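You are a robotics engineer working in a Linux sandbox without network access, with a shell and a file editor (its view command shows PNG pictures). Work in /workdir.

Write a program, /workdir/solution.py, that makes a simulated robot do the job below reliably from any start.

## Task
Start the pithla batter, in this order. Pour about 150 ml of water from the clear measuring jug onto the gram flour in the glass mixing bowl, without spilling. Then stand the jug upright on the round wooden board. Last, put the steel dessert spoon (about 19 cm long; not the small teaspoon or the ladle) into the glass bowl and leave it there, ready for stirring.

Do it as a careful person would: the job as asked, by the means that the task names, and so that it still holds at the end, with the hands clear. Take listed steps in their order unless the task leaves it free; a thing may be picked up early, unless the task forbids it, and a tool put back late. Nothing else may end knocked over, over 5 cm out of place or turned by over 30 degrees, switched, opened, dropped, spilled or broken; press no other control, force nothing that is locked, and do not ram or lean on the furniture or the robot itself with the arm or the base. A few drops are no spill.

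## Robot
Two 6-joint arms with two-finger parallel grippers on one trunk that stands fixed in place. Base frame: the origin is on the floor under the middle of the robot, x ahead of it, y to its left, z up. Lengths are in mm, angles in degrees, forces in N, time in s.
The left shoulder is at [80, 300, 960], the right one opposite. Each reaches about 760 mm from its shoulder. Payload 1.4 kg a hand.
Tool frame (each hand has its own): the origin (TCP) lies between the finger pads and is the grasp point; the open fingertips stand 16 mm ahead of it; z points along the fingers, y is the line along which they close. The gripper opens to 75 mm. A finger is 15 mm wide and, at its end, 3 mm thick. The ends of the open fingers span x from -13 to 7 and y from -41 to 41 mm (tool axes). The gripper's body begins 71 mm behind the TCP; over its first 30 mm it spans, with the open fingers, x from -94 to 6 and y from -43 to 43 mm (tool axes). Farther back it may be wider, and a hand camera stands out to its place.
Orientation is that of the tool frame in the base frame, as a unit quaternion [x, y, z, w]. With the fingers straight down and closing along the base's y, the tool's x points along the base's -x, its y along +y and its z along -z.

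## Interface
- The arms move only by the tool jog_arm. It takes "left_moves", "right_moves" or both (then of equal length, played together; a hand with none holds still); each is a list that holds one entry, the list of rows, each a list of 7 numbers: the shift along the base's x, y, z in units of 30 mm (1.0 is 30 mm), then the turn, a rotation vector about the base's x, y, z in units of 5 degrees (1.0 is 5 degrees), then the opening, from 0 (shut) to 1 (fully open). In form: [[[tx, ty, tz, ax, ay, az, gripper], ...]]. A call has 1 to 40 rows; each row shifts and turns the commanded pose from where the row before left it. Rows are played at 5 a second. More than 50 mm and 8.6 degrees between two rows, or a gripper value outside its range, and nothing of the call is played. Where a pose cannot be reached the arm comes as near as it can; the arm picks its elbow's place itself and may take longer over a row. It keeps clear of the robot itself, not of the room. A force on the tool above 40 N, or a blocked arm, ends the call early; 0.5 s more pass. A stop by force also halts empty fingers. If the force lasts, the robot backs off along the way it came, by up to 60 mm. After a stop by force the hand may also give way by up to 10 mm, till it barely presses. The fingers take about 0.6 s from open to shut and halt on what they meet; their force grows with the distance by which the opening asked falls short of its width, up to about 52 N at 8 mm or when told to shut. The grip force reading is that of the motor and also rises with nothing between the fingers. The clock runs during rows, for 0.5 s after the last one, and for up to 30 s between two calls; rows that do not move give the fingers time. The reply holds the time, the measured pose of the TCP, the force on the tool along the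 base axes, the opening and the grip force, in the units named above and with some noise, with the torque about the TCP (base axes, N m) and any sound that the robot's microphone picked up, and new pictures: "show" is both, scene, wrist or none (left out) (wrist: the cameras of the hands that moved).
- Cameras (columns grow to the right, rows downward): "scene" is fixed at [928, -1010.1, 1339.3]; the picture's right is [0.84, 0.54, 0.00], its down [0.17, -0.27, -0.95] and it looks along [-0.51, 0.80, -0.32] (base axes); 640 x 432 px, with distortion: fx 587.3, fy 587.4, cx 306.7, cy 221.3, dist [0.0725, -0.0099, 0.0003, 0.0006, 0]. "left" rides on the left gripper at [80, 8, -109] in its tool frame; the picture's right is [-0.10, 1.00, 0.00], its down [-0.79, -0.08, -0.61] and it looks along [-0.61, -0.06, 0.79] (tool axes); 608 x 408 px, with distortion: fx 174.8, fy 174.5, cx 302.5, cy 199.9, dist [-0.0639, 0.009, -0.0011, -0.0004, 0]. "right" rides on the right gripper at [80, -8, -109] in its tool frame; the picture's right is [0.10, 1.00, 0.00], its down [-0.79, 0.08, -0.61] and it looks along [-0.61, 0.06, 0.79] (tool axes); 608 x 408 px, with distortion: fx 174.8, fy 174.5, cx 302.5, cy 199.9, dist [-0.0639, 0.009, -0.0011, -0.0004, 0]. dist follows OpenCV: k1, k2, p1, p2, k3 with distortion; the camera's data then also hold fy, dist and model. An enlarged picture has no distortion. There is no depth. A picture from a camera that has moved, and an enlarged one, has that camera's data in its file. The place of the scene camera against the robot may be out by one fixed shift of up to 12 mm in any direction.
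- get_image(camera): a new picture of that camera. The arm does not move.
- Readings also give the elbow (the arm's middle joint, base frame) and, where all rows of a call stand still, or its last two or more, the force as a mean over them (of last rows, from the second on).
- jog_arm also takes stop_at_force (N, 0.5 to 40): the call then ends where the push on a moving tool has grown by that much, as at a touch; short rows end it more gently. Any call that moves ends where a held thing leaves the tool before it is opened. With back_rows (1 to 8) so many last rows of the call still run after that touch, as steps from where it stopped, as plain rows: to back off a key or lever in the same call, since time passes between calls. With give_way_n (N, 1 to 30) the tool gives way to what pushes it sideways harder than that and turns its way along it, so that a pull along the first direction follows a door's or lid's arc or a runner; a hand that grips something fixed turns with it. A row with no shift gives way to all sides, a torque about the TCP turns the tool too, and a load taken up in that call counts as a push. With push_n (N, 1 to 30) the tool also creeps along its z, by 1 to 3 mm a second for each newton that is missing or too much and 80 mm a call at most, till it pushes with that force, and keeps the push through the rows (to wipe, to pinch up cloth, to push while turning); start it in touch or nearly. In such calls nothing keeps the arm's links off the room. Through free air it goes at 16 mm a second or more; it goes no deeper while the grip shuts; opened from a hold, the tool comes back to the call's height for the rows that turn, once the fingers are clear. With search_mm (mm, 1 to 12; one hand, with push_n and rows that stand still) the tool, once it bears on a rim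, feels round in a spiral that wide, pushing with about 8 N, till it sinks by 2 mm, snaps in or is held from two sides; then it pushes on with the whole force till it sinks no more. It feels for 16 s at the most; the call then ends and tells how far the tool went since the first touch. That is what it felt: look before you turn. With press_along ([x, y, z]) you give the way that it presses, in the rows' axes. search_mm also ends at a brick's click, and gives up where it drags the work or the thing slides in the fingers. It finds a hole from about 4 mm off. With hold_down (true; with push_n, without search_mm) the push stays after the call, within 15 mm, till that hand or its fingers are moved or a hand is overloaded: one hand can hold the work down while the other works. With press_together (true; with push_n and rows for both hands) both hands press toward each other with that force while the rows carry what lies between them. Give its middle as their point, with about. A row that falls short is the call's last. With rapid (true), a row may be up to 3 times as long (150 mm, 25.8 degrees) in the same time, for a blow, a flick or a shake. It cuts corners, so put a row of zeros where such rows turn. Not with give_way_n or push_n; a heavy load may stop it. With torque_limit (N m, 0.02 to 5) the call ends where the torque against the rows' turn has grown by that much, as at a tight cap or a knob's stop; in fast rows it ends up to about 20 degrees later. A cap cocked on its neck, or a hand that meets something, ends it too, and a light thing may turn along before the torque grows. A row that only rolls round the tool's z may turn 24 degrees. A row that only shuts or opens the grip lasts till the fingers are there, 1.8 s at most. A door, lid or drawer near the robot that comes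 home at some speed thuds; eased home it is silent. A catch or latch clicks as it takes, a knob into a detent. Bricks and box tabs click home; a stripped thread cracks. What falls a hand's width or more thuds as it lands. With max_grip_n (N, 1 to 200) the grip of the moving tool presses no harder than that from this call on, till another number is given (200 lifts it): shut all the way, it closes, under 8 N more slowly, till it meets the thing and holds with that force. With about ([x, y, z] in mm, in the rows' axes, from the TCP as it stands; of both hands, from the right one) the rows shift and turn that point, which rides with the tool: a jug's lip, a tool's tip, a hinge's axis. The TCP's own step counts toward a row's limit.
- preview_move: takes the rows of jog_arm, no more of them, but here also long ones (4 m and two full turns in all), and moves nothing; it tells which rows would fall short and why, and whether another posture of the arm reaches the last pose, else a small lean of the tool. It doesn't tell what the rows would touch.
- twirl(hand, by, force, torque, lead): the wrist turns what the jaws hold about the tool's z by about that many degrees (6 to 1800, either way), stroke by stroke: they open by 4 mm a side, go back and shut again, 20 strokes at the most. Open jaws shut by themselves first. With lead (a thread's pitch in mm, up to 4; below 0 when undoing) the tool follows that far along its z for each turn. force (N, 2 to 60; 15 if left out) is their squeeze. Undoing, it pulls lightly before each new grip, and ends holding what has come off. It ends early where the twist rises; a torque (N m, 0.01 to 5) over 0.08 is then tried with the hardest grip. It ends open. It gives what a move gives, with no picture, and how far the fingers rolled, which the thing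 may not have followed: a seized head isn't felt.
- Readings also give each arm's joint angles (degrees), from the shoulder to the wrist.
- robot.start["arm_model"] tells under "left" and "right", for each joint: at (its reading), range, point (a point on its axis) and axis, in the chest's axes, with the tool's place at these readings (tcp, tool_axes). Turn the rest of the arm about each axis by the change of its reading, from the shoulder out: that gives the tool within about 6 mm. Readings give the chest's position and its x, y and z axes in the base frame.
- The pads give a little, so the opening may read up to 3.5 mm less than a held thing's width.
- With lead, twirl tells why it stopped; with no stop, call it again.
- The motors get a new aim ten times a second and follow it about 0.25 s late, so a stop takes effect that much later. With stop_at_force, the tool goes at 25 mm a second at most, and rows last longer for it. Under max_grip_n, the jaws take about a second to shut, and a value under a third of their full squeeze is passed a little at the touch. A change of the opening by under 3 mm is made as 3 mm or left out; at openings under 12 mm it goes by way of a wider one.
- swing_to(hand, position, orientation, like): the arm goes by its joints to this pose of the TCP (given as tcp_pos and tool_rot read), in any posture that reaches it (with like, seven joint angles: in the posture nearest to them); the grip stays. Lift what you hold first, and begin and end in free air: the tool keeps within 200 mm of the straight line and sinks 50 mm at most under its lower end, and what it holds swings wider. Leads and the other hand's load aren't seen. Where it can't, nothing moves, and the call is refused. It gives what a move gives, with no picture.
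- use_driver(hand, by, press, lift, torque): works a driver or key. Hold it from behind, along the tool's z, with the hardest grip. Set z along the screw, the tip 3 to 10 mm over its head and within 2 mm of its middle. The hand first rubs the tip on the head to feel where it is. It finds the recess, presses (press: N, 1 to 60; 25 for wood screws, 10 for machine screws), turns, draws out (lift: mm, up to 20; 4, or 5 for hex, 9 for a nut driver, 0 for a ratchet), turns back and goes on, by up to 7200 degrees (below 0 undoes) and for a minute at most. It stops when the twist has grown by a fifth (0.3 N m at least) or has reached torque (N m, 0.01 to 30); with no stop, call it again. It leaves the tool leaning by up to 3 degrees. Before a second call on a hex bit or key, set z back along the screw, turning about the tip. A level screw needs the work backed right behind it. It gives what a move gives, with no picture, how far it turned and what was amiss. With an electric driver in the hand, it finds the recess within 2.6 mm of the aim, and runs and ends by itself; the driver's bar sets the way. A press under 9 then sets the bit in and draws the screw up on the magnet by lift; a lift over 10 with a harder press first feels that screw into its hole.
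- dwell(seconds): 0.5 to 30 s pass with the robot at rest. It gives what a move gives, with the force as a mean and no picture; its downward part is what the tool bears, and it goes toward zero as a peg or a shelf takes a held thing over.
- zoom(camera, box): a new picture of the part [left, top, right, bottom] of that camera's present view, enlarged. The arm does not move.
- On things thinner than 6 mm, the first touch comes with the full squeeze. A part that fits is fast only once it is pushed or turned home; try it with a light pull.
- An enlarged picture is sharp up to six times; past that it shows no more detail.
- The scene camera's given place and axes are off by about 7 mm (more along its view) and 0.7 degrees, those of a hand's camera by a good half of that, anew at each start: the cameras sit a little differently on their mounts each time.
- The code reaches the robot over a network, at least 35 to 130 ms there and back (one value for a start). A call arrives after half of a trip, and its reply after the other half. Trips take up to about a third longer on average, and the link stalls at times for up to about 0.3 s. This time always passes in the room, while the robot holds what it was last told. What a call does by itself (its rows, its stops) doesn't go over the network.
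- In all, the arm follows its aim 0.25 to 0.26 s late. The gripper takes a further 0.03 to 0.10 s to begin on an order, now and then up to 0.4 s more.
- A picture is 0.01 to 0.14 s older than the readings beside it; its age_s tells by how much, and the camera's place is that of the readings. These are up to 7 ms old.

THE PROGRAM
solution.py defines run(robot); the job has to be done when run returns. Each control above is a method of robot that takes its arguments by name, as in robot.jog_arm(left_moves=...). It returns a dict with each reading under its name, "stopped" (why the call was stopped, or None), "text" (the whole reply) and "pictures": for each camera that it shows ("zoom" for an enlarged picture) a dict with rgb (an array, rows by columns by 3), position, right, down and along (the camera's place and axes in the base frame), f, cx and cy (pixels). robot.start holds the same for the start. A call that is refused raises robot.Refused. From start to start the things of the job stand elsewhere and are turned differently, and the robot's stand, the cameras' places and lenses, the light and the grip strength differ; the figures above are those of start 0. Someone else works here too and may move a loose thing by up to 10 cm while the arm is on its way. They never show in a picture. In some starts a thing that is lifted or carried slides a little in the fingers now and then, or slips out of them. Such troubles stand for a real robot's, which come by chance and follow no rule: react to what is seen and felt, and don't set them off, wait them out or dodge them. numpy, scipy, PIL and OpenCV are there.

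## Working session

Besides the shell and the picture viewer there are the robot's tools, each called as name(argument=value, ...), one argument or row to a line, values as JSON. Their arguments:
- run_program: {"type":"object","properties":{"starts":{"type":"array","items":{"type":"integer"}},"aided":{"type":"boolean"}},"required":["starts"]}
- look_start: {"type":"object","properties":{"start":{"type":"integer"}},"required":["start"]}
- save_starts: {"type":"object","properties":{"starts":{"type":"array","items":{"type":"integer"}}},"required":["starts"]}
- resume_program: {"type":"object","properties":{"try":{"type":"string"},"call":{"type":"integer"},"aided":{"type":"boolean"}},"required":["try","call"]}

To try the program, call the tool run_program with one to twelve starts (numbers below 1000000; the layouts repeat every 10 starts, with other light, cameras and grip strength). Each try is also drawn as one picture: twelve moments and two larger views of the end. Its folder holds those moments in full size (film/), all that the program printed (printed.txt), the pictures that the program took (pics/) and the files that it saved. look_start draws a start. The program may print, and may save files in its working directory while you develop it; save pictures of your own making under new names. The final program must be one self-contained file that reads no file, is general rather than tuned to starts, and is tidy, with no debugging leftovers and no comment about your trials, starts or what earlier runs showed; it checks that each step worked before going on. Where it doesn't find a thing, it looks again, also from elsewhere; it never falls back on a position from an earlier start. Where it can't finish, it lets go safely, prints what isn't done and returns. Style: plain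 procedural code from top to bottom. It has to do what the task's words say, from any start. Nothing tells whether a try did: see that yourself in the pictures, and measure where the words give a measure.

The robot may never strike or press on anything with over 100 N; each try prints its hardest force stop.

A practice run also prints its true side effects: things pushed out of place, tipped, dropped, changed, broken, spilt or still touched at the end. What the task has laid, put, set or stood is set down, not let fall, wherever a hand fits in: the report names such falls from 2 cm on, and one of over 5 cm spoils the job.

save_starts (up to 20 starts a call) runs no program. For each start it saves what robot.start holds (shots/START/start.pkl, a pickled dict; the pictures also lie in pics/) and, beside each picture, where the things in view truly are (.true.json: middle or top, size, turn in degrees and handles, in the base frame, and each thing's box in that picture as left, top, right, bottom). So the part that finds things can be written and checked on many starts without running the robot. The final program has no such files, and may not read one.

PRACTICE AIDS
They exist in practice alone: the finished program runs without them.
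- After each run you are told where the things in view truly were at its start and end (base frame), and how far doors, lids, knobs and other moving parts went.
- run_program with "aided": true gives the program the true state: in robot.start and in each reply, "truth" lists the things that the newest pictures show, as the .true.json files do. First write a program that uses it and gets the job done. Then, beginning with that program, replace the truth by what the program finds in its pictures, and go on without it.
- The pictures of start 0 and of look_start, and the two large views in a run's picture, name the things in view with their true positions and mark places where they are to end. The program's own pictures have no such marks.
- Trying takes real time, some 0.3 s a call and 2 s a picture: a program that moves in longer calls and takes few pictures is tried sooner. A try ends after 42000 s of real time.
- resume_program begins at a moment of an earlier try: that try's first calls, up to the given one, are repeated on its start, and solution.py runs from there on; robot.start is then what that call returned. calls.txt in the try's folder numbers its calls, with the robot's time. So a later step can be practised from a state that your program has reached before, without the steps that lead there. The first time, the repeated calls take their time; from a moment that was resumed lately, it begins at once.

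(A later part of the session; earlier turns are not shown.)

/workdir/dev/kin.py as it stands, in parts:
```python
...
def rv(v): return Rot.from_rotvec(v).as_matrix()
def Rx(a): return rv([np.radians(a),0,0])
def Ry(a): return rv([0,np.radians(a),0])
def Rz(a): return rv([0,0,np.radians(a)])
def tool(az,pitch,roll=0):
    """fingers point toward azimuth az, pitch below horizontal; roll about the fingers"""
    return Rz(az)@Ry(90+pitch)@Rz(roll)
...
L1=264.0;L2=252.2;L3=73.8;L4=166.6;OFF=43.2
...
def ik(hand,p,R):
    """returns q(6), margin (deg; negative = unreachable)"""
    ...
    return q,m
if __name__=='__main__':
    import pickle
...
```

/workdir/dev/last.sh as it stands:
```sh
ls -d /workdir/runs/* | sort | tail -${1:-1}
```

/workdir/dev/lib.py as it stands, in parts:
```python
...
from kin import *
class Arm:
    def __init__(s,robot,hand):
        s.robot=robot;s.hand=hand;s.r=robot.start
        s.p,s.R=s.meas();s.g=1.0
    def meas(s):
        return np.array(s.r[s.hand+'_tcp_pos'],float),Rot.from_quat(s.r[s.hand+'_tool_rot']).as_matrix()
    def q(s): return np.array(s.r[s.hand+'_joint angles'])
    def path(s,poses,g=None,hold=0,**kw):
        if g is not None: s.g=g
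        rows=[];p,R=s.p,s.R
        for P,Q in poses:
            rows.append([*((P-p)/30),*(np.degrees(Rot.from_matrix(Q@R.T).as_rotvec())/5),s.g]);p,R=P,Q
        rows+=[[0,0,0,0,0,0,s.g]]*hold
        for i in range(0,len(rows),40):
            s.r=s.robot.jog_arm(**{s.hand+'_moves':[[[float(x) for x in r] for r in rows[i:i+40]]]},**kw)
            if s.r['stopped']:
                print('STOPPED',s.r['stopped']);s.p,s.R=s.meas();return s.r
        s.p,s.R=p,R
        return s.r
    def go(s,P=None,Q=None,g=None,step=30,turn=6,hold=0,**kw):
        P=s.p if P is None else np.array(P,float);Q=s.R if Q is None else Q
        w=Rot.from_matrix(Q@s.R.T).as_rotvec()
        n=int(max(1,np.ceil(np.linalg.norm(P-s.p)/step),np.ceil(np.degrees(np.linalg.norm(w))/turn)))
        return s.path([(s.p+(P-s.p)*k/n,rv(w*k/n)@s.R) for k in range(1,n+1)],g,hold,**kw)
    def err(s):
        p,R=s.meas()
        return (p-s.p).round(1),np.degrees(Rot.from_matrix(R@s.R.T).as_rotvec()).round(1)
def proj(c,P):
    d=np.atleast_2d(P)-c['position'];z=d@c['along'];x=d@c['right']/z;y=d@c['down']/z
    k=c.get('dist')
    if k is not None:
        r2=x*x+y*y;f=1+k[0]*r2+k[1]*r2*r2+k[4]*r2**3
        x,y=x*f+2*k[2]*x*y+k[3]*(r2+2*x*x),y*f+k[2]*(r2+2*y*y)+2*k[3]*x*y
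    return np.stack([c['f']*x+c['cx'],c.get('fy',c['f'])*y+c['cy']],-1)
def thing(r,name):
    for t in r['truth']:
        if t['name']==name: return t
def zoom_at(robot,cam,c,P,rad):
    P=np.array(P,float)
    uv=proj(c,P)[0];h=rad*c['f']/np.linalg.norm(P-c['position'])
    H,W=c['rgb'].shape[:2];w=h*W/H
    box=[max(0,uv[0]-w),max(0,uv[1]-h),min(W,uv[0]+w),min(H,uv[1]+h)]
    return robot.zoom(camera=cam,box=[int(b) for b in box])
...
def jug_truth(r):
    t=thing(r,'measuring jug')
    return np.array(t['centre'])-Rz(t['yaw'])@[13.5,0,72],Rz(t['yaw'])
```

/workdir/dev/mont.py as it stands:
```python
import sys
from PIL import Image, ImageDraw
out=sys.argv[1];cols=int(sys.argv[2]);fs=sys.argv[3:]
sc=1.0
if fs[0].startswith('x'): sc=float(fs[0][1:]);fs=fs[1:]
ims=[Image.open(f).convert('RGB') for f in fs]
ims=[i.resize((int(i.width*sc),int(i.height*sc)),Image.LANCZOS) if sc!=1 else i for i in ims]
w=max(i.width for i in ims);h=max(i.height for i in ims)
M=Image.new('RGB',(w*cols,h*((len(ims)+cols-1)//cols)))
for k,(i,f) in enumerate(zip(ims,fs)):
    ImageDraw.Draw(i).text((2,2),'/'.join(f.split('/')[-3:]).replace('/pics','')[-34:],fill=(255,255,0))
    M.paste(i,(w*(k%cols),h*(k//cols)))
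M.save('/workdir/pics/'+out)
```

```bash
cd /workdir/dev; python3 - <<'E'
s=open('kin.py').read()
s=s.replace("if __name__=='__main__':","""def fk6(hand,q):
    s=1 if hand=='left' else -1
    az=-s*q[0];a1=np.radians(q[1]);a2=a1+np.radians(q[2]-13.76);pit=q[1]+q[2]+q[3]-90
    r=20+L1*np.sin(a1)+L2*np.sin(a2)+L3*np.cos(np.radians(pit));h=L1*np.cos(a1)+L2*np.cos(a2)-L3*np.sin(np.radians(pit))
    R=Rz(az)@Ry(90+pit)@Rx(-s*(q[4]-90))@Rz(-s*q[5])
    return np.array([60,300*s,960])+Rz(az)@[r,0,h]+OFF*R[:,0]+L4*R[:,2],R
if __name__=='__main__':""")
s+="""
    q=np.array([10,20,80,30,120,40.])
    for h in ('left','right'): print(ik(h,*fk6(h,q)))
"""
open('kin.py','w').write(s)
s=open('lib.py').read()
a=s.index('class Arm');b=s.index('def proj')
s=s[:a]+'''def log(*a):
    with open('log.txt','a') as f: print(*a,file=f)
def start_no():
    import os
    return int(os.getcwd().split('start')[-1])
class Arm:
    def __init__(s,robot,hand):
        s.robot=robot;s.hand=hand;s.r=robot.start
        s.p,s.R=s.meas();s.g=1.0
    def meas(s):
        return np.array(s.r[s.hand+'_tcp_pos'],float),Rot.from_quat(s.r[s.hand+'_tool_rot']).as_matrix()
    def q(s): return np.array(s.r[s.hand+'_joint angles'])
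    def path(s,poses,g=None,hold=0,**kw):
        if g is not None: s.g=g
        rows=[];p,R=s.meas()
        for P,Q in poses:
            rows.append([*((P-p)/30),*(np.degrees(Rot.from_matrix(Q@R.T).as_rotvec())/5),s.g]);p,R=P,Q
        rows+=[[0,0,0,0,0,0,s.g]]*hold
        for i in range(0,len(rows),40):
            s.r=s.robot.jog_arm(**{s.hand+'_moves':[[[float(x) for x in r] for r in rows[i:i+40]]]},**kw)
            if s.r['stopped']:
                log('STOPPED',s.r['stopped']);break
        if poses: s.p,s.R=p,R
        extra=[l for l in s.r['text'].split('\\n') if not l.startswith(('time','left','right','chest'))]
        if extra: log('TEXT',extra)
        return s.r
    def wait(s,n,g=None,**kw): return s.path([],g,n,**kw)
    def go(s,P=None,Q=None,g=None,step=30,turn=6,hold=0,**kw):
        p,R=s.meas()
        P=s.p if P is None else np.array(P,float);Q=s.R if Q is None else Q
        w=Rot.from_matrix(Q@R.T).as_rotvec()
        n=int(max(1,np.ceil(np.linalg.norm(P-p)/step),np.ceil(np.degrees(np.linalg.norm(w))/turn)))
        poses=[(p+(P-p)*k/n,rv(w*k/n)@R) for k in range(1,n+1)]
        m=min(ik(s.hand,*x)[1] for x in poses)
        if m<0: log('UNREACHABLE',m,P)
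        return s.path(poses,g,hold,**kw)
    def jgo(s,P,Q,g=None,step=30,turn=6,hold=0,**kw):
        q0=ik(s.hand,*s.meas())[0];q1,m=ik(s.hand,np.array(P,float),Q)
        assert m>0,(m,P)
        n=1
        while True:
            ps=[fk6(s.hand,q0+(q1-q0)*k/n) for k in range(n+1)]
            if all(np.linalg.norm(a[0]-b[0])<step and np.degrees(Rot.from_matrix(a[1]@b[1].T).magnitude())<turn for a,b in zip(ps,ps[1:])): break
            n+=1
        return s.path(ps[1:],g,hold,**kw)
    def err(s):
        p,R=s.meas()
        return (p-s.p).round(1),np.degrees(Rot.from_matrix(R@s.R.T).as_rotvec()).round(1)
'''+s[b:]
open('lib.py','w').write(s)
E
python3 kin.py | tail -4
cat > /workdir/solution.py <<'E'
import sys; sys.path.insert(0,'/workdir/dev')
from lib import *
def run(robot):
    v={21:0,11:1,6:2}[start_no()]
    r=robot.get_image(camera='scene')
    A,RJ=jug_truth(r)
    a=Arm(robot,'right')
    if v==0:   # handle, radial closing
        Gp=np.array([94,-3,68.]);GR=tool(90,20);back=GR[:,2]*70;g=0.45
    elif v==1: # rim beside the handle
        Gp=Rz(-35)@[57,0,130.];GR=tool(55,40);back=tool(55,60)[:,2]*55;g=0.45
    else:      # handle, lateral closing
        Gp=np.array([94,0,95.]);GR=tool(180,30);back=GR[:,2]*50;g=0.7
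    P=A+RJ@Gp;Q=RJ@GR
    log(v,ik('right',P,Q))
    a.go(a.p+[-40,0,120])
    a.jgo(P-RJ@back+[0,0,30],Q,g=g)
    r=a.go(P-RJ@back,hold=1,show='wrist');log(a.err())
    r=a.go(P,step=10,hold=1,show='both');log(a.err(),thing(r,'measuring jug')['centre'])
    r=a.wait(5,g=0);log(a.err(),r['right_grip_width'],r['right_gripper_force'])
    def show(tag):
        r=a.wait(2,show='both');t=thing(r,'measuring jug');p,R=a.meas()
        JR=R@GR.T;Jp=p-JR@Gp
        log(tag,'err',*a.err(),'w',r['right_grip_width'],'F',r['right_ft_force'],r['right_wrist_torque'],'exp',(Jp+JR@[13.5,0,72]).round(),'tilt',np.degrees(np.arccos(JR[2,2])).round(1),'| true',t['centre'],t['yaw'],t['tilt'],t.get('handles'))
        zoom_at(robot,'right',r['pictures']['right'],Jp+JR@[0,0,72],100)
    show('closed')
    a.go(P+[0,0,40],step=5);show('lifted')
    a.wait(15);show('later')
    for th in (20,45):
        JR=RJ@Ry(-th);a.go(P+[-th,-th,40+th*1.5],JR@GR,step=10,turn=2);show(th)
    a.go(P+[0,0,40],Q,step=10,turn=2);show('back')
    a.go(P,step=5);show('down')
    a.wait(4,g=g);a.go(P-RJ@back,step=10)
E
```

```text
 [ 0.  1.  0.]
 [-0.  0. -1.]]
(array([ 10.,  20.,  80.,  30., 120.,  40.]), np.float64(58.0))
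(array([ 10.,  20.,  80.,  30., 120.,  40.]), np.float64(58.0))
```

run_program(
  starts=[21,11,6],
  aided=true,
)

```text
start 21: the program ran to its end; ended at 41 s after 28 calls; force stops 0; side effects: none; picture: runs/007_start21/film.png
truly, at the start (base frame, mm): measuring jug middle [582.0, -15.0, 922.0], turned -77.0 degrees; glass mixing bowl middle [570.0, 201.0, 890.0], turned -8.0 degrees; round rolling board middle [602.0, -325.0, 861.0], turned -130.0 degrees; spoon middle [586.0, 401.0, 859.0], turned -46.0 degrees; teaspoon middle [775.0, 315.0, 857.0], turned 88.0 degrees; big burner knob middle [756.0, -440.0, 906.0], turned to 0.0 degrees (shut 0.0, open 170.0); pot cupboard drawer middle [770.0, -140.0, 726.0], slid to 0.0 (shut 0.0, open 575.0); spice box lid middle [792.0, 510.0, 857.0], turned -90.0 degrees; ladle middle [747.0, 100.0, 894.0], turned -86.0 degrees
truly, at the end (base frame, mm): measuring jug middle [593.0, -15.0, 922.0], turned -70.0 degrees; glass mixing bowl middle [570.0, 201.0, 890.0], turned -8.0 degrees; round rolling board middle [602.0, -325.0, 861.0], turned -130.0 degrees; spoon middle [586.0, 401.0, 859.0], turned -46.0 degrees; ladle middle [747.0, 100.0, 894.0], turned -86.0 degrees; pot cupboard drawer middle [770.0, -140.0, 726.0], slid to 0.0 (shut 0.0, open 575.0); teaspoon middle [775.0, 315.0, 857.0], turned 88.0 degrees; chopped coriander bowl middle [852.0, 110.0, 868.0], turned -90.0 degrees; big burner knob middle [756.0, -440.0, 906.0], turned to 0.0 degrees (shut 0.0, open 170.0); chopped green chilli bowl middle [842.0, 205.0, 868.0], turned -90.0 degrees; spice box lid middle [792.0, 510.0, 857.0], turned -90.0 degrees
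truly, parts that move: big burner knob turns from 0 (shut) to 170 (open) degrees: 0 at the start, 0 to 0 on the way, 0 at the end; pot cupboard drawer slides from 0 (shut) to 575 (open) mm: 0 at the start, 0 to 0 on the way, 0 at the end

start 11: the program ran to its end; ended at 41 s after 28 calls; force stops 0; side effects: none; picture: runs/007_start11/film.png
truly, at the start (base frame, mm): measuring jug middle [582.0, -15.0, 922.0], turned -76.0 degrees; glass mixing bowl middle [570.0, 201.0, 890.0], turned -8.0 degrees; round rolling board middle [602.0, -325.0, 861.0], turned -130.0 degrees; spoon middle [586.0, 401.0, 859.0], turned -46.0 degrees; teaspoon middle [775.0, 315.0, 857.0], turned 88.0 degrees; big burner knob middle [756.0, -440.0, 906.0], turned to 0.0 degrees (shut 0.0, open 170.0); pot cupboard drawer middle [770.0, -140.0, 726.0], slid to 0.0 (shut 0.0, open 575.0); spice box lid middle [792.0, 510.0, 857.0], turned -90.0 degrees
truly, at the end (base frame, mm): measuring jug middle [580.0, -22.0, 922.0], turned -65.0 degrees; glass mixing bowl middle [570.0, 201.0, 890.0], turned -8.0 degrees; round rolling board middle [602.0, -325.0, 861.0], turned -130.0 degrees; spoon middle [586.0, 401.0, 859.0], turned -46.0 degrees; ladle middle [747.0, 100.0, 894.0], turned -86.0 degrees; teaspoon middle [775.0, 315.0, 857.0], turned 88.0 degrees; chopped coriander bowl middle [852.0, 110.0, 868.0], turned -90.0 degrees; pot cupboard drawer middle [770.0, -140.0, 726.0], slid to 0.0 (shut 0.0, open 575.0); chopped green chilli bowl middle [842.0, 205.0, 868.0], turned -90.0 degrees; spice box lid middle [792.0, 510.0, 857.0], turned -90.0 degrees
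truly, parts that move: big burner knob turns from 0 (shut) to 170 (open) degrees: 0 at the start, 0 to 0 on the way, 0 at the end; pot cupboard drawer slides from 0 (shut) to 575 (open) mm: 0 at the start, 0 to 0 on the way, 0 at the end

start 6: the program ran to its end; ended at 39 s after 28 calls; force stops 0; side effects: none; picture: runs/007_start6/film.png
truly, at the start (base frame, mm): measuring jug middle [601.0, -129.0, 922.0], turned -158.0 degrees; glass mixing bowl middle [570.0, 99.0, 890.0], turned -21.0 degrees; round rolling board middle [599.0, -405.0, 861.0], turned 146.0 degrees; spoon middle [606.0, 358.0, 859.0], turned -26.0 degrees; big burner knob middle [756.0, -340.0, 906.0], turned to 0.0 degrees (shut 0.0, open 170.0); teaspoon middle [828.0, 234.0, 857.0], turned 88.0 degrees
truly, at the end (base frame, mm): measuring jug middle [602.0, -134.0, 922.0], turned -157.0 degrees; glass mixing bowl middle [570.0, 99.0, 890.0], turned -21.0 degrees; round rolling board middle [599.0, -405.0, 861.0], turned 146.0 degrees; spoon middle [606.0, 358.0, 859.0], turned -26.0 degrees; big burner knob middle [756.0, -340.0, 906.0], turned to 0.0 degrees (shut 0.0, open 170.0); ladle middle [800.0, 19.0, 894.0], turned -86.0 degrees; pot cupboard drawer middle [770.0, -40.0, 726.0], slid to 0.0 (shut 0.0, open 575.0); teaspoon middle [828.0, 234.0, 857.0], turned 88.0 degrees
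truly, parts that move: big burner knob turns from 0 (shut) to 170 (open) degrees: 0 at the start, 0 to 0 on the way, 0 at the end; pot cupboard drawer slides from 0 (shut) to 575 (open) mm: 0 at the start, 0 to 0 on the way, 0 at the end
```

```bash
cd /workdir; for d in $(sh dev/last.sh 3); do echo $d; cat $d/log.txt; done
```

```text
/workdir/runs/007_start11
1 (array([ 34.71678213,  43.34662592,  53.7027019 ,  49.07737615,
       129.26843243,  43.31614631]), np.float64(38.922623853695534))
(array([  2.1,   2.7, -10.2]), array([-0.9,  0.8, -0.2]))
(array([-1.5, -0.5,  1. ]), array([ 0.1, -0.4, -0.3])) [582.0, -15.0, 922.0]
(array([1.5, 5.8, 6.3]), array([ 2.4, -1.3, -0.1])) 5.9 50.7
closed err [1.5 5.9 6.4] [ 2.3 -1.3 -0.2] w 5.9 F [0.8, 1.3, 0.8] [0.26, 0.18, -0.01] exp [585.  -7. 931.] tilt 2.6 | true [577.0, -9.0, 925.0] -65.0 2 [[611.0, -82.0, 936.0]]
lifted err [-12.   -8.4 -21.1] [-3.1  4.8  1. ] w 5.5 F [-5.1, -4.5, -7.0] [-0.05, -0.04, -0.01] exp [564. -26. 937.] tilt 5.7 | true [556.0, -30.0, 931.0] -63.0 10 [[592.0, -100.0, 946.0]]
later err [-11.8  -8.5 -21.1] [-3.1  4.8  1. ] w 5.5 F [-4.7, -3.1, -6.4] [-0.05, -0.05, 0.0] exp [565. -26. 937.] tilt 5.7 | true [556.0, -30.0, 931.0] -63.0 10 [[593.0, -100.0, 946.0]]
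20 err [  5.5   3.1 -17.6] [-0.5  2.4  2.1] w 5.5 F [5.6, 6.4, -1.5] [-0.02, 0.13, 0.03] exp [569. -53. 965.] tilt 20.0 | true [563.0, -59.0, 960.0] -61.0 26 [[599.0, -120.0, 999.0]]
45 err [11.3  1.9  5.7] [-1.2 -2.   3.7] w 5.5 F [4.8, 4.4, -3.4] [0.11, 0.21, 0.06] exp [ 563. -106. 1030.] tilt 46.7 | true [560.0, -111.0, 1033.0] -57.0 53 [[586.0, -147.0, 1100.0]]
back err [-18.3  -8.5   4.3] [-3.4  3.3 -3.7] w 5.5 F [2.8, 1.0, -4.0] [-0.24, 0.1, 0.01] exp [563. -28. 963.] tilt 4.7 | true [553.0, -31.0, 956.0] -68.0 10 [[584.0, -104.0, 973.0]]
down err [ 1.2 -2.2 10.5] [ 1.4 -1.8 -0.7] w 5.5 F [5.0, 3.6, -0.1] [-0.04, 0.19, 0.0] exp [586. -16. 934.] tilt 2.3 | true [577.0, -20.0, 927.0] -66.0 5 [[610.0, -92.0, 941.0]]
/workdir/runs/007_start21
0 (array([ 23.5587921 ,  31.68910373, 106.73473591, -28.10730443,
        99.91537109,   3.64782753]), np.float64(59.8926955737995))
(array([-1.1, -0.4, 10.4]), array([ 0.4, -1. ,  0.1]))
(array([-0.9, -0.4, -0.8]), array([ 0.4, -0.5, -0.4])) [584.0, -15.0, 923.0]
(array([ 4.2,  6.9, 10.3]), array([ 3.3, -1.9,  0.1])) 9.6 50.6
closed err [ 4.2  6.9 10.3] [ 3.3 -1.9  0.1] w 9.6 F [-1.8, 0.0, 1.8] [0.38, 0.05, 0.01] exp [586.  -8. 936.] tilt 3.8 | true [585.0, -9.0, 927.0] -72.0 5 [[610.0, -85.0, 941.0]]
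lifted err [ -2.5  -0.9 -20.1] [-1.2  1.8  0. ] w 9.6 F [1.0, 0.9, -3.1] [0.32, -0.19, -0.1] exp [580. -16. 941.] tilt 2.2 | true [579.0, -16.0, 931.0] -72.0 9 [[604.0, -91.0, 949.0]]
later err [ -2.6  -1.  -20. ] [-1.2  1.8  0. ] w 9.6 F [1.8, 1.7, -2.6] [0.27, -0.2, -0.12] exp [579. -16. 941.] tilt 2.2 | true [579.0, -16.0, 931.0] -72.0 9 [[604.0, -91.0, 949.0]]
20 err [ -1.    0.2 -11.6] [-1.4  2.1  0.6] w 9.6 F [5.3, 3.0, -2.8] [0.14, 0.05, 0.06] exp [560. -39. 951.] tilt 21.1 | true [561.0, -41.0, 943.0] -70.0 29 [[585.0, -105.0, 987.0]]
45 err [ -4.3  -4.2 -22.3] [-3.4  4.2  0.9] w 9.6 F [3.8, 1.4, -4.3] [-0.13, -0.02, 0.05] exp [532. -88. 947.] tilt 47.5 | true [536.0, -94.0, 942.0] -63.0 55 [[556.0, -130.0, 1011.0]]
back err [-14.2 -14.1  -9.4] [-4.4  3.9 -5.5] w 9.6 F [-4.1, -2.6, -3.4] [-0.44, 0.05, -0.03] exp [576. -28. 947.] tilt 5.9 | true [574.0, -30.0, 935.0] -77.0 14 [[592.0, -105.0, 958.0]]
down err [ 8.   5.  15.7] [ 2.6 -1.4 -0.5] w 9.6 F [0.1, 0.0, -1.0] [-0.32, 0.09, 0.06] exp [591. -10. 941.] tilt 3.0 | true [589.0, -11.0, 929.0] -72.0 6 [[613.0, -86.0, 944.0]]
/workdir/runs/007_start6
2 (array([ 15.06132223,  12.44643488, 118.43681837, -10.70054368,
        83.99461633,  -3.48210588]), np.float64(56.56318163377162))
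(array([-0. ,  0.6,  8.1]), array([ 0.4, -1.3,  0.1]))
(array([-4.9, -0.4, -6.6]), array([-0.4,  1. ,  0.5])) [601.0, -129.0, 922.0]
(array([-4.9,  0.1, -6.3]), array([-0.4,  1. ,  0.5])) 21.8 52.6
closed err [-4.9  0.1 -6.3] [-0.3  1.1  0.6] w 21.8 F [-5.1, -1.8, -0.6] [0.18, -0.05, 0.08] exp [ 595. -128.  914.] tilt 1.1 | true [602.0, -129.0, 923.0] -156.0 0 [[528.0, -162.0, 930.0]]
lifted err [ -8.9  -0.9 -33. ] [-1.7  5.1  0.1] w 21.8 F [0.6, -0.4, -6.5] [-0.02, 0.01, 0.07] exp [ 590. -131.  922.] tilt 5.3 | true [596.0, -132.0, 927.0] -157.0 5 [[523.0, -163.0, 941.0]]
later err [ -9.1  -0.9 -32.8] [-1.8  5.1  0.1] w 21.8 F [1.8, -0.2, -5.8] [0.02, 0.02, 0.06] exp [ 590. -131.  922.] tilt 5.4 | true [596.0, -132.0, 927.0] -157.0 5 [[523.0, -163.0, 941.0]]
20 err [-8.2 -2.4  0.7] [-0.3  1.9 -0.3] w 21.8 F [-6.4, -1.1, -7.3] [-0.12, 0.26, -0.02] exp [ 559. -157.  964.] tilt 21.9 | true [569.0, -154.0, 971.0] -157.0 21 [[502.0, -183.0, 1007.0]]
UNREACHABLE -13.420429012724355 [ 481.36169971 -204.15583077 1052.5       ]
45 err [43.  14.2 15.1] [  3.9 -12.8   0.5] w 21.8 F [-9.7, -1.6, -14.2] [0.18, -0.75, 0.0] exp [ 577. -170. 1006.] tilt 31.7 | true [587.0, -167.0, 1009.0] -158.0 33 [[528.0, -191.0, 1059.0]]
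back err [-35.  -15.  -19.1] [-3.2  8.8 -0.3] w 21.8 F [4.2, -0.2, -1.3] [-0.14, 0.26, 0.01] exp [ 562. -146.  930.] tilt 9.3 | true [569.0, -149.0, 933.0] -158.0 11 [[497.0, -178.0, 956.0]]
down err [-3.8  0.2  0. ] [0.3 0.  0.1] w 21.8 F [-0.4, -1.4, -0.5] [-0.11, 0.38, 0.02] exp [ 597. -129.  922.] tilt 0.3 | true [603.0, -132.0, 925.0] -158.0 2 [[529.0, -162.0, 934.0]]
```

```bash
cd /workdir
L=""; for s in 21 11 6; do z=($(ls runs/007_start$s/pics/*zoom.png)); L="$L ${z[1]} ${z[3]}"; done; python3 dev/mont.py m.png 2 $L
```

```text
(no output)
```

View /workdir/pics/m.png

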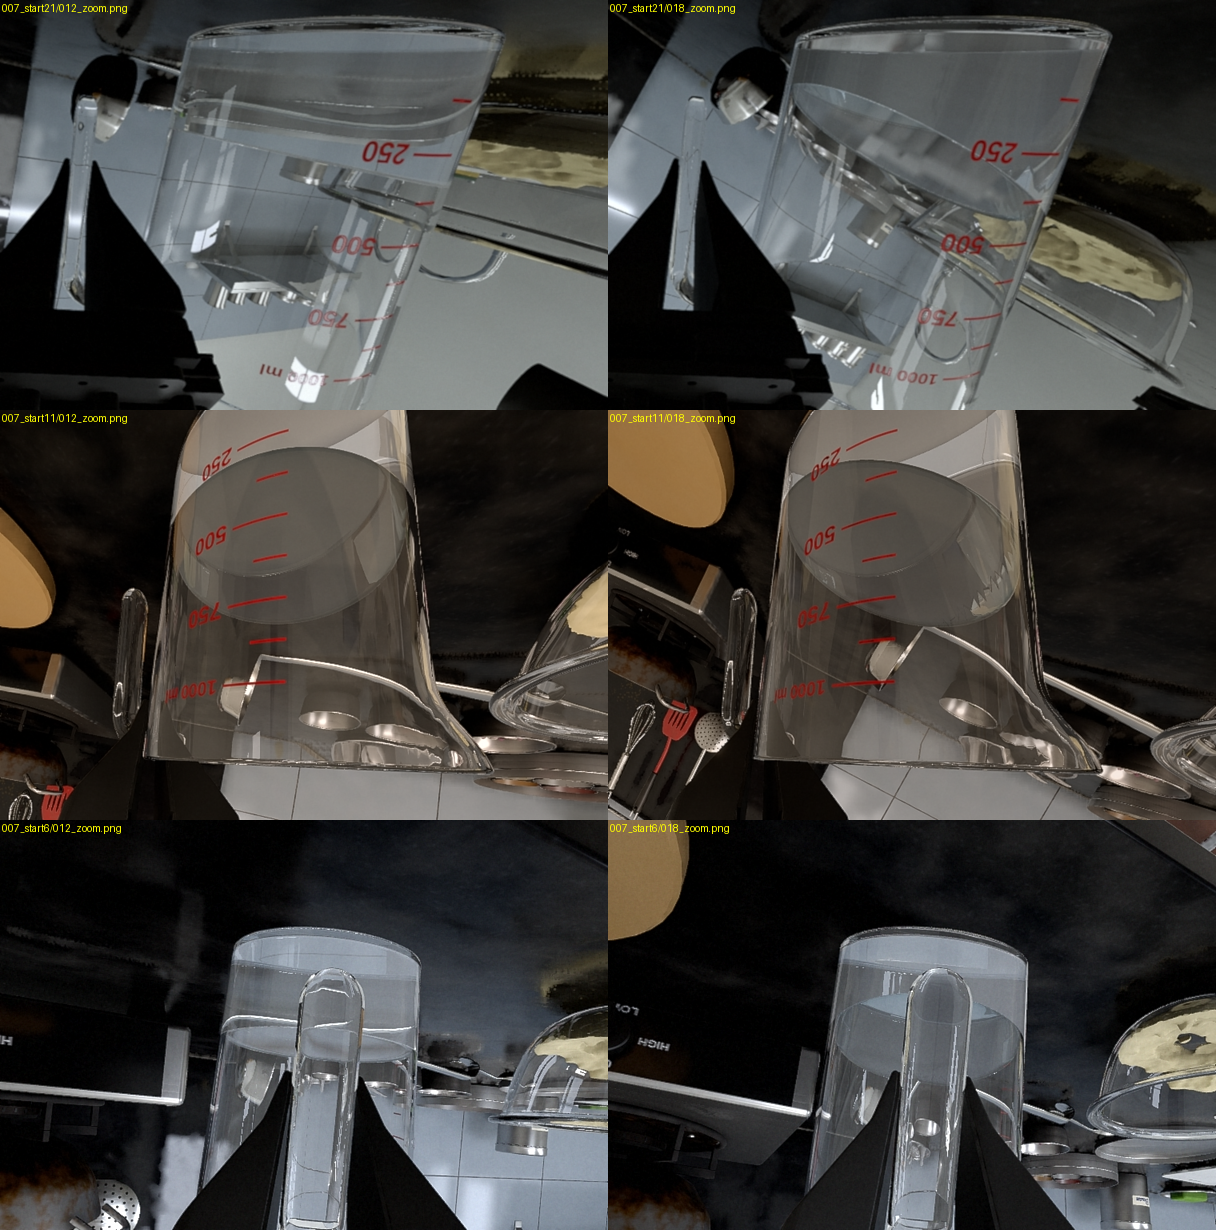

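```bash
cd /workdir/dev; cat > feas.py <<'E'
from kin import *
TIP=np.array([-71,0,144.])
def vol(th):
    # volume held at tilt th about the spout tip
    g=np.arange(-75,60,1.)+.5;X,Y,Z=np.meshgrid(g,np.arange(-59,60,1.),np.arange(3.5,144,1.),indexing='ij',sparse=True)
    psi=np.degrees(np.abs(np.arctan2(Y,-X)))
    r=48.5+.059*Z+13.5*np.clip(1-psi/36,0,1)**1.5*np.clip((Z-112)/32,0,1)**1.5
    ins=np.hypot(X,Y)<r
    return [((ins&((X+70)*np.sin(np.radians(t))+(Z-144.5)*np.cos(np.radians(t))<0)).sum()/1000).round() for t in th]
if __name__=='__main__':
    th=np.arange(45,90,5);print(dict(zip(th.tolist(),map(int,vol(th)))))
    G={'D20':(np.array([94,-3,68.]),tool(90,20)),'D30':(np.array([94,-6,60.]),tool(90,30)),'B40':(Rz(-35)@[57,0,130.],tool(62,40))}
    for name,(Gp,GR) in G.items():
      for hand in ['right','left']:
        print(name,hand,'  x=',*range(400,720,50))
        for y in range(400,-200,-75):
            row=[]
            for x in range(400,720,50):
                best=(-99,0)
                for f in range(40,200,10):
                    m=99
                    for t in (0,30,55,78):
                        JR=Rz(f+180)@Ry(-t)
                        low=145*np.cos(np.radians(t+9))
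                        tip=np.array([x,y,max(985,(955 if t>25 else 900)+low)])-Rz(f)@[25 if t>40 else 60 if t>25 else 110,0,0]
                        m=min(m,ik(hand,tip+JR@(Gp-TIP),JR@GR)[1])
                    best=max(best,(m,f))
                row.append('%3d/%3d'%best if best[0]>0 else '   .   ')
            print('%5d'%y,*row)
E
python3 feas.py
```

```text
{45: 595, 50: 483, 55: 363, 60: 252, 65: 158, 70: 82, 75: 28, 80: 1, 85: 0}
D20 right   x= 400 450 500 550 600 650 700
  400    .       .       .       .       .       .       .   
  325  18/130    .       .       .       .       .       .   
  250  42/130  42/130  25/120    .       .       .       .   
  175  42/130  42/120  42/120  40/110    .       .       .   
  100  42/120  42/120  43/110  42/110  42/110  15/110    .   
   25  41/120  42/110  42/110  42/100  43/100  42/100  10/100
  -50  40/120  41/110  42/100  42/100  42/100  43/ 90  38/ 90
 -125  38/120  41/100  41/100  42/ 90  42/ 90  42/ 90  42/ 90
D20 left   x= 400 450 500 550 600 650 700
  400  34/110  40/100  41/ 90  43/ 80  42/ 80  42/ 80  42/ 80
  325  33/100  39/100  41/ 80  42/ 70  42/ 70  43/ 70  43/ 70
  250  34/ 90  39/ 90  41/ 70  41/ 70  42/ 70  42/ 70  42/ 70
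  175  35/ 80  41/ 60  41/ 60  42/ 60  42/ 60  42/ 60  42/ 60
  100  39/ 60  41/ 50  42/ 50  42/ 50  42/ 50  43/ 50  43/ 50
   25  41/ 40  42/ 40  42/ 40  43/ 40  42/ 40  42/ 50  33/ 50
  -50  40/ 40  41/ 40  41/ 40  42/ 40  42/ 40  39/ 40    .   
 -125  40/ 40  40/ 40  41/ 40  41/ 40  31/ 40    .       .   
D30 right   x= 400 450 500 550 600 650 700
  400    .       .       .       .       .       .       .   
  325    .       .       .       .       .       .       .   
  250  38/130  27/120    .       .       .       .       .   
  175  43/130  43/130  39/120  20/110    .       .       .   
  100  43/130  42/130  43/120  38/120  29/110    .       .   
   25  43/120  43/120  42/120  44/110  42/110  30/100    .   
  -50  42/120  43/110  43/110  42/110  42/100  40/100  17/ 90
 -125  41/110  42/100  43/100  43/100  42/100  41/100  32/ 90
D30 left   x= 400 450 500 550 600 650 700
  400  38/120  42/ 90  44/ 90  43/ 90  43/ 90  43/ 90  37/ 80
  325  37/110  42/ 80  44/ 80  44/ 80  43/ 80  43/ 80  39/ 80
  250  37/100  43/ 70  43/ 70  43/ 70  42/ 70  42/ 70  42/ 70
  175  39/ 80  43/ 60  43/ 60  42/ 70  42/ 70  42/ 70  37/ 60
  100  43/ 50  44/ 50  42/ 60  42/ 60  43/ 60  43/ 60  31/ 50
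   25  43/ 40  42/ 40  42/ 50  43/ 50  44/ 50  39/ 50    .   
  -50  42/ 40  42/ 40  43/ 40  43/ 40  40/ 40  19/ 40    .   
 -125  41/ 40  41/ 40  42/ 40  27/ 40    .       .       .   
B40 right   x= 400 450 500 550 600 650 700
  400    .       .       .       .       .       .       .   
  325    .       .       .       .       .       .       .   
  250    .       .       .       .       .       .       .   
  175  21/140  22/130    .       .       .       .       .   
  100  21/150  22/140  24/130  13/120    .       .       .   
   25  21/160  22/150  21/130  23/120  16/110    .       .   
  -50  22/160  21/150  22/140  21/120  23/110    .       .   
 -125  21/160  22/150  22/140  20/120  23/110  26/100    .   
B40 left   x= 400 450 500 550 600 650 700
  400  18/160  22/150  21/130  21/120  23/110  22/100    .   
  325  16/150  23/140  22/130  20/110  21/100  24/ 90    .   
  250  17/140  23/120  22/120  21/110  21/ 90  22/ 80    .   
  175  19/120  22/110  21/100  20/ 90  21/ 80  22/ 70    .   
  100  23/100  22/100  21/ 90  22/ 80  23/ 70  22/ 60    .   
   25  21/ 80  21/ 80  21/ 70  23/ 70  26/ 60    .       .   
  -50  22/ 70  21/ 60  24/ 60  24/ 50    .       .       .   
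 -125  23/ 50  21/ 40  25/ 40    .       .       .       .   
```

```bash
cd /workdir
cd dev; cat > manh.py <<'E'
import json,cv2,numpy as np,glob,sys
from lib import *
def load(f):
    c=json.load(open(f.replace('.png','.json')))
    c={k:(np.array(v) if isinstance(v,list) else v) for k,v in c.items()}
    c['rgb']=cv2.imread(f)[:,:,::-1].copy();return c
def axes(c): return np.stack([c['right'],c['down'],c['along']],1)
def room_turn(c,draw=None):
    K=np.array([[c['f'],0,c['cx']],[0,c['fy'],c['cy']],[0,0,1]])
    F=260.;W,H=1100,720
    N=np.array([[F,0,W/2],[0,F,H/2],[0,0,1]])
    mx,my=cv2.initUndistortRectifyMap(K,np.array(c['dist'],float),None,N,(W,H),cv2.CV_32FC1)
    g=cv2.cvtColor(c['rgb'],cv2.COLOR_RGB2GRAY).astype(np.float32)
    g=np.clip(255*(g/np.percentile(g,98))**0.7,0,255).astype(np.uint8)
    u=cv2.remap(g,mx,my,cv2.INTER_CUBIC,borderMode=cv2.BORDER_REPLICATE)
    seg=cv2.createLineSegmentDetector(cv2.LSD_REFINE_STD,0.8,0.6,1.0).detect(u)[0][:,0]
    a=np.c_[(seg[:,:2]-[W/2,H/2])/F,np.ones(len(seg))];b=np.c_[(seg[:,2:]-[W/2,H/2])/F,np.ones(len(seg))]
    ln=np.linalg.norm(a-b,axis=1)*F;m=(a+b)/2
    mi=((seg[:,:2]+seg[:,2:])/2).astype(int).clip(0,[W-1,H-1]);sx=mx[mi[:,1],mi[:,0]];sy=my[mi[:,1],mi[:,0]]
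    h,w=g.shape
    hand=(m[:,1]>-0.25)&(np.abs(m[:,0]-0.03)<np.minimum(0.95,0.42+(m[:,1]+0.25)*1.0))
    ok=(ln>18)&~hand&(sx>3)&(sx<w-4)&(sy>3)&(sy<h-4)
    a,b,ln,m,seg=a[ok],b[ok],ln[ok],m[ok],seg[ok]
    A=axes(c);n=np.cross(a,b);n/=np.linalg.norm(n,axis=1)[:,None];n=n@A.T;m=m/np.linalg.norm(m,axis=1)[:,None]@A.T
    sig=np.radians(0.25)+0.6/ln
    def resid(w):
        R=rv(w);return (n@R.T)/np.sqrt(np.maximum(1-(m@R.T)**2,0.05))
    best=None
    G=np.radians(np.arange(-7.5,7.6,1.5));Ws=np.stack(np.meshgrid(G,G,G),-1).reshape(-1,3)
    Rs=Rot.from_rotvec(Ws).as_matrix()
    r=np.abs(np.einsum('kij,nj->kni',Rs,n)/np.sqrt(np.maximum(1-m**2,0.05))).min(2)
    sc=(np.exp(-0.5*(r/(sig+np.radians(.6)))**2)*ln).sum(1)*np.exp(-0.02*(Ws**2).sum(1)/np.radians(4)**2)
    w=Ws[sc.argmax()]
    for extra in (0.8,0.4,0.2,0,0,0):
        r=resid(w);k=np.abs(r).argmin(1);e=r[np.arange(len(k)),k];s=sig+np.radians(extra)
        wt=1/s**2/(1+(e/s)**2/2)**3
        nn=n@rv(w).T;sc_=np.sqrt(np.maximum(1-m**2,0.05))[np.arange(len(k)),k]
        J=np.cross(nn,np.eye(3)[k])/sc_[:,None]
        Hs=J.T@(J*wt[:,None])+np.eye(3)/np.radians(3)**2
        w=w-np.linalg.solve(Hs,J.T@(wt*e)+w/np.radians(3)**2)
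    if draw:
        v=cv2.cvtColor(u,cv2.COLOR_GRAY2BGR)
        for S,kk,ee,ss in zip(seg,k,e,sig): cv2.line(v,tuple(S[:2].astype(int)),tuple(S[2:].astype(int)),[(0,0,255),(0,255,0),(255,100,0)][kk] if abs(ee)<2*ss else (0,255,255),2 if abs(ee)<2*ss else 1)
        cv2.imwrite(draw,v)
    return np.degrees(w),np.degrees(np.sqrt(np.diag(np.linalg.inv(Hs))))
if __name__=='__main__':
    np.set_printoptions(precision=2,suppress=True)
    for f in sys.argv[1:]: print(f[-32:],*room_turn(load(f),'../pics/mh.png'))
E
python3 manh.py ../shots/{0,1,2,3,11,21}/pics/000_{left,right}.png 2>&1 | grep shots | head -10;  python3 manh.py ../runs/007_start11/pics/*right.png ../runs/003_start8/pics/*right.png
```

```text
../shots/0/pics/000_left.png [-1.75  1.61 -0.01] [0.17 0.18 0.08]
../shots/0/pics/000_right.png [ 1.97 -0.4   4.36] [0.09 0.1  0.08]
../shots/1/pics/000_left.png [ 1.78 -0.92 -0.02] [0.12 0.12 0.09]
../shots/1/pics/000_right.png [ 1.39 -1.51  5.25] [0.1  0.1  0.08]
../shots/2/pics/000_left.png [-0.67  1.4   2.03] [0.13 0.11 0.1 ]
../shots/2/pics/000_right.png [-0.67 -5.12  2.47] [0.12 0.13 0.09]
../shots/3/pics/000_left.png [ 0.85 -1.48  1.4 ] [0.12 0.11 0.09]
../shots/3/pics/000_right.png [ 2.85 -0.69  0.21] [0.1  0.1  0.09]
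../shots/11/pics/000_left.png [ 1.68 -1.24  0.08] [0.12 0.12 0.08]
../shots/11/pics/000_right.png [ 1.22 -1.21  5.67] [0.1  0.1  0.08]
s/007_start11/pics/000_right.png [ 1.22 -1.21  5.67] [0.1  0.1  0.08]
s/007_start11/pics/004_right.png [-3.6   1.93  3.64] [0.13 0.19 0.31]
s/007_start11/pics/006_right.png [-3.77  1.81  4.45] [0.11 0.2  0.25]
s/007_start11/pics/008_right.png [-3.53  1.68  4.12] [0.12 0.17 0.3 ]
s/007_start11/pics/011_right.png [-3.39  1.83  4.39] [0.12 0.21 0.32]
s/007_start11/pics/014_right.png [-3.44  1.97  4.49] [0.13 0.2  0.33]
s/007_start11/pics/017_right.png [-4.21  2.94  3.35] [0.11 0.22 0.22]
s/007_start11/pics/020_right.png [-5.56  2.51  1.82] [0.13 0.23 0.3 ]
s/007_start11/pics/024_right.png [-3.59  2.48  4.57] [0.12 0.19 0.14]
s/007_start11/pics/027_right.png [-3.06  1.09  3.25] [0.15 0.15 0.33]
ns/003_start8/pics/000_right.png [-1.64 -1.63 -2.42] [0.1 0.1 0.1]
ns/003_start8/pics/004_right.png [ 0.29 -0.46 -2.92] [0.12 0.13 0.1 ]
ns/003_start8/pics/006_right.png [ 0.31  1.32 -1.83] [0.12 0.12 0.1 ]
ns/003_start8/pics/008_right.png [-0.63 -1.19 -3.06] [0.13 0.17 0.1 ]
```

View /workdir/pics/mh.png

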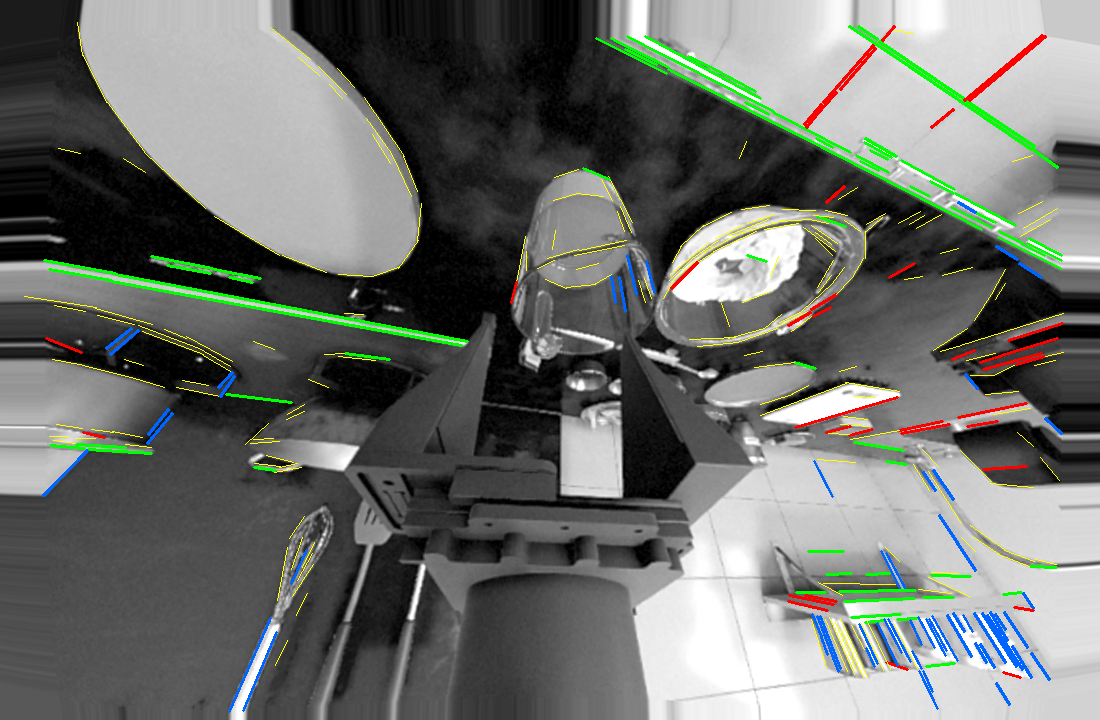

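```bash
cd /workdir
cat >> dev/lib.py <<'E'
def look_pose(hand,T,dist,elev,daz=0,off=13):
    s=1 if hand=='left' else -1
    az=np.degrees(np.arctan2(T[1]-300*s,T[0]-60))+daz
    C=np.array(T,float)-tool(az,elev)[:,2]*dist
    Q=tool(az,elev+off)
    return C-Q@[80,8*s,-109],Q
E
cat > solution.py <<'E'
import sys; sys.path.insert(0,'/workdir/dev')
from lib import *
def run(robot):
    data=[]
    def T(name):
        return known[name]
    known={t['name']:t for t in robot.start['truth']}
    def shot(a,tag,P,Q,zs):
        if ik(a.hand,np.array(P,float),Q)[1]<4: log('skip',tag);return
        a.jgo(P,Q);r=a.wait(2,show='wrist');c=r['pictures'][a.hand]
        known.update({t['name']:t for t in r['truth']})
        Z=[]
        for X,rad in zs:
            try: Z.append(zoom_at(robot,a.hand,c,X,rad)['pictures']['zoom'])
            except Exception as e: log(tag,e)
        data.append(dict(tag=tag,hand=a.hand,q=a.q(),tcp=a.meas(),wide=c,zooms=Z,truth=dict(known)))
    R=Arm(robot,'right');L=Arm(robot,'left')
    for a in (R,L): a.go([290,a.p[1],1000]);
    shot(R,'surveyR',[300,-250,1150],tool(10,52),[([500,-400,900],200),([500,-100,900],200)])
    shot(L,'surveyL',[300,250,1150],tool(-10,52),[([500,100,900],200),([500,400,900],200)])
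    L.jgo([250,400,1100],tool(10,60))
    J=lambda:np.array(T('measuring jug')['centre']);B=lambda:np.array(T('glass mixing bowl')['centre'])
    shot(R,'board',*look_pose('right',T('round rolling board')['centre'],380,50),[(T('round rolling board')['centre'],150)])
    shot(R,'jugR0',*look_pose('right',J(),320,38),[(J(),125)])
    shot(R,'jugR1',*look_pose('right',J(),270,32,-25),[(J(),120)])
    shot(R,'jugR2',*look_pose('right',J(),230,28,20),[(J(),115)])
    shot(R,'bowlR',*look_pose('right',B(),400,38),[(B(),130)])
    R.jgo([250,-400,1100],tool(-10,60))
    shot(L,'jugL0',*look_pose('left',J(),320,38),[(J(),125)])
    shot(L,'bowlL',*look_pose('left',B(),350,50),[(B(),130)])
    S=lambda:np.array(T('spoon')['centre'])
    shot(L,'spoon0',*look_pose('left',S(),330,55),[(S(),130)])
    shot(L,'spoon1',*look_pose('left',S(),230,52),[(S(),120)])
    pickle.dump(data,open('data.pkl','wb'))
E
```

```text
(no output)
```

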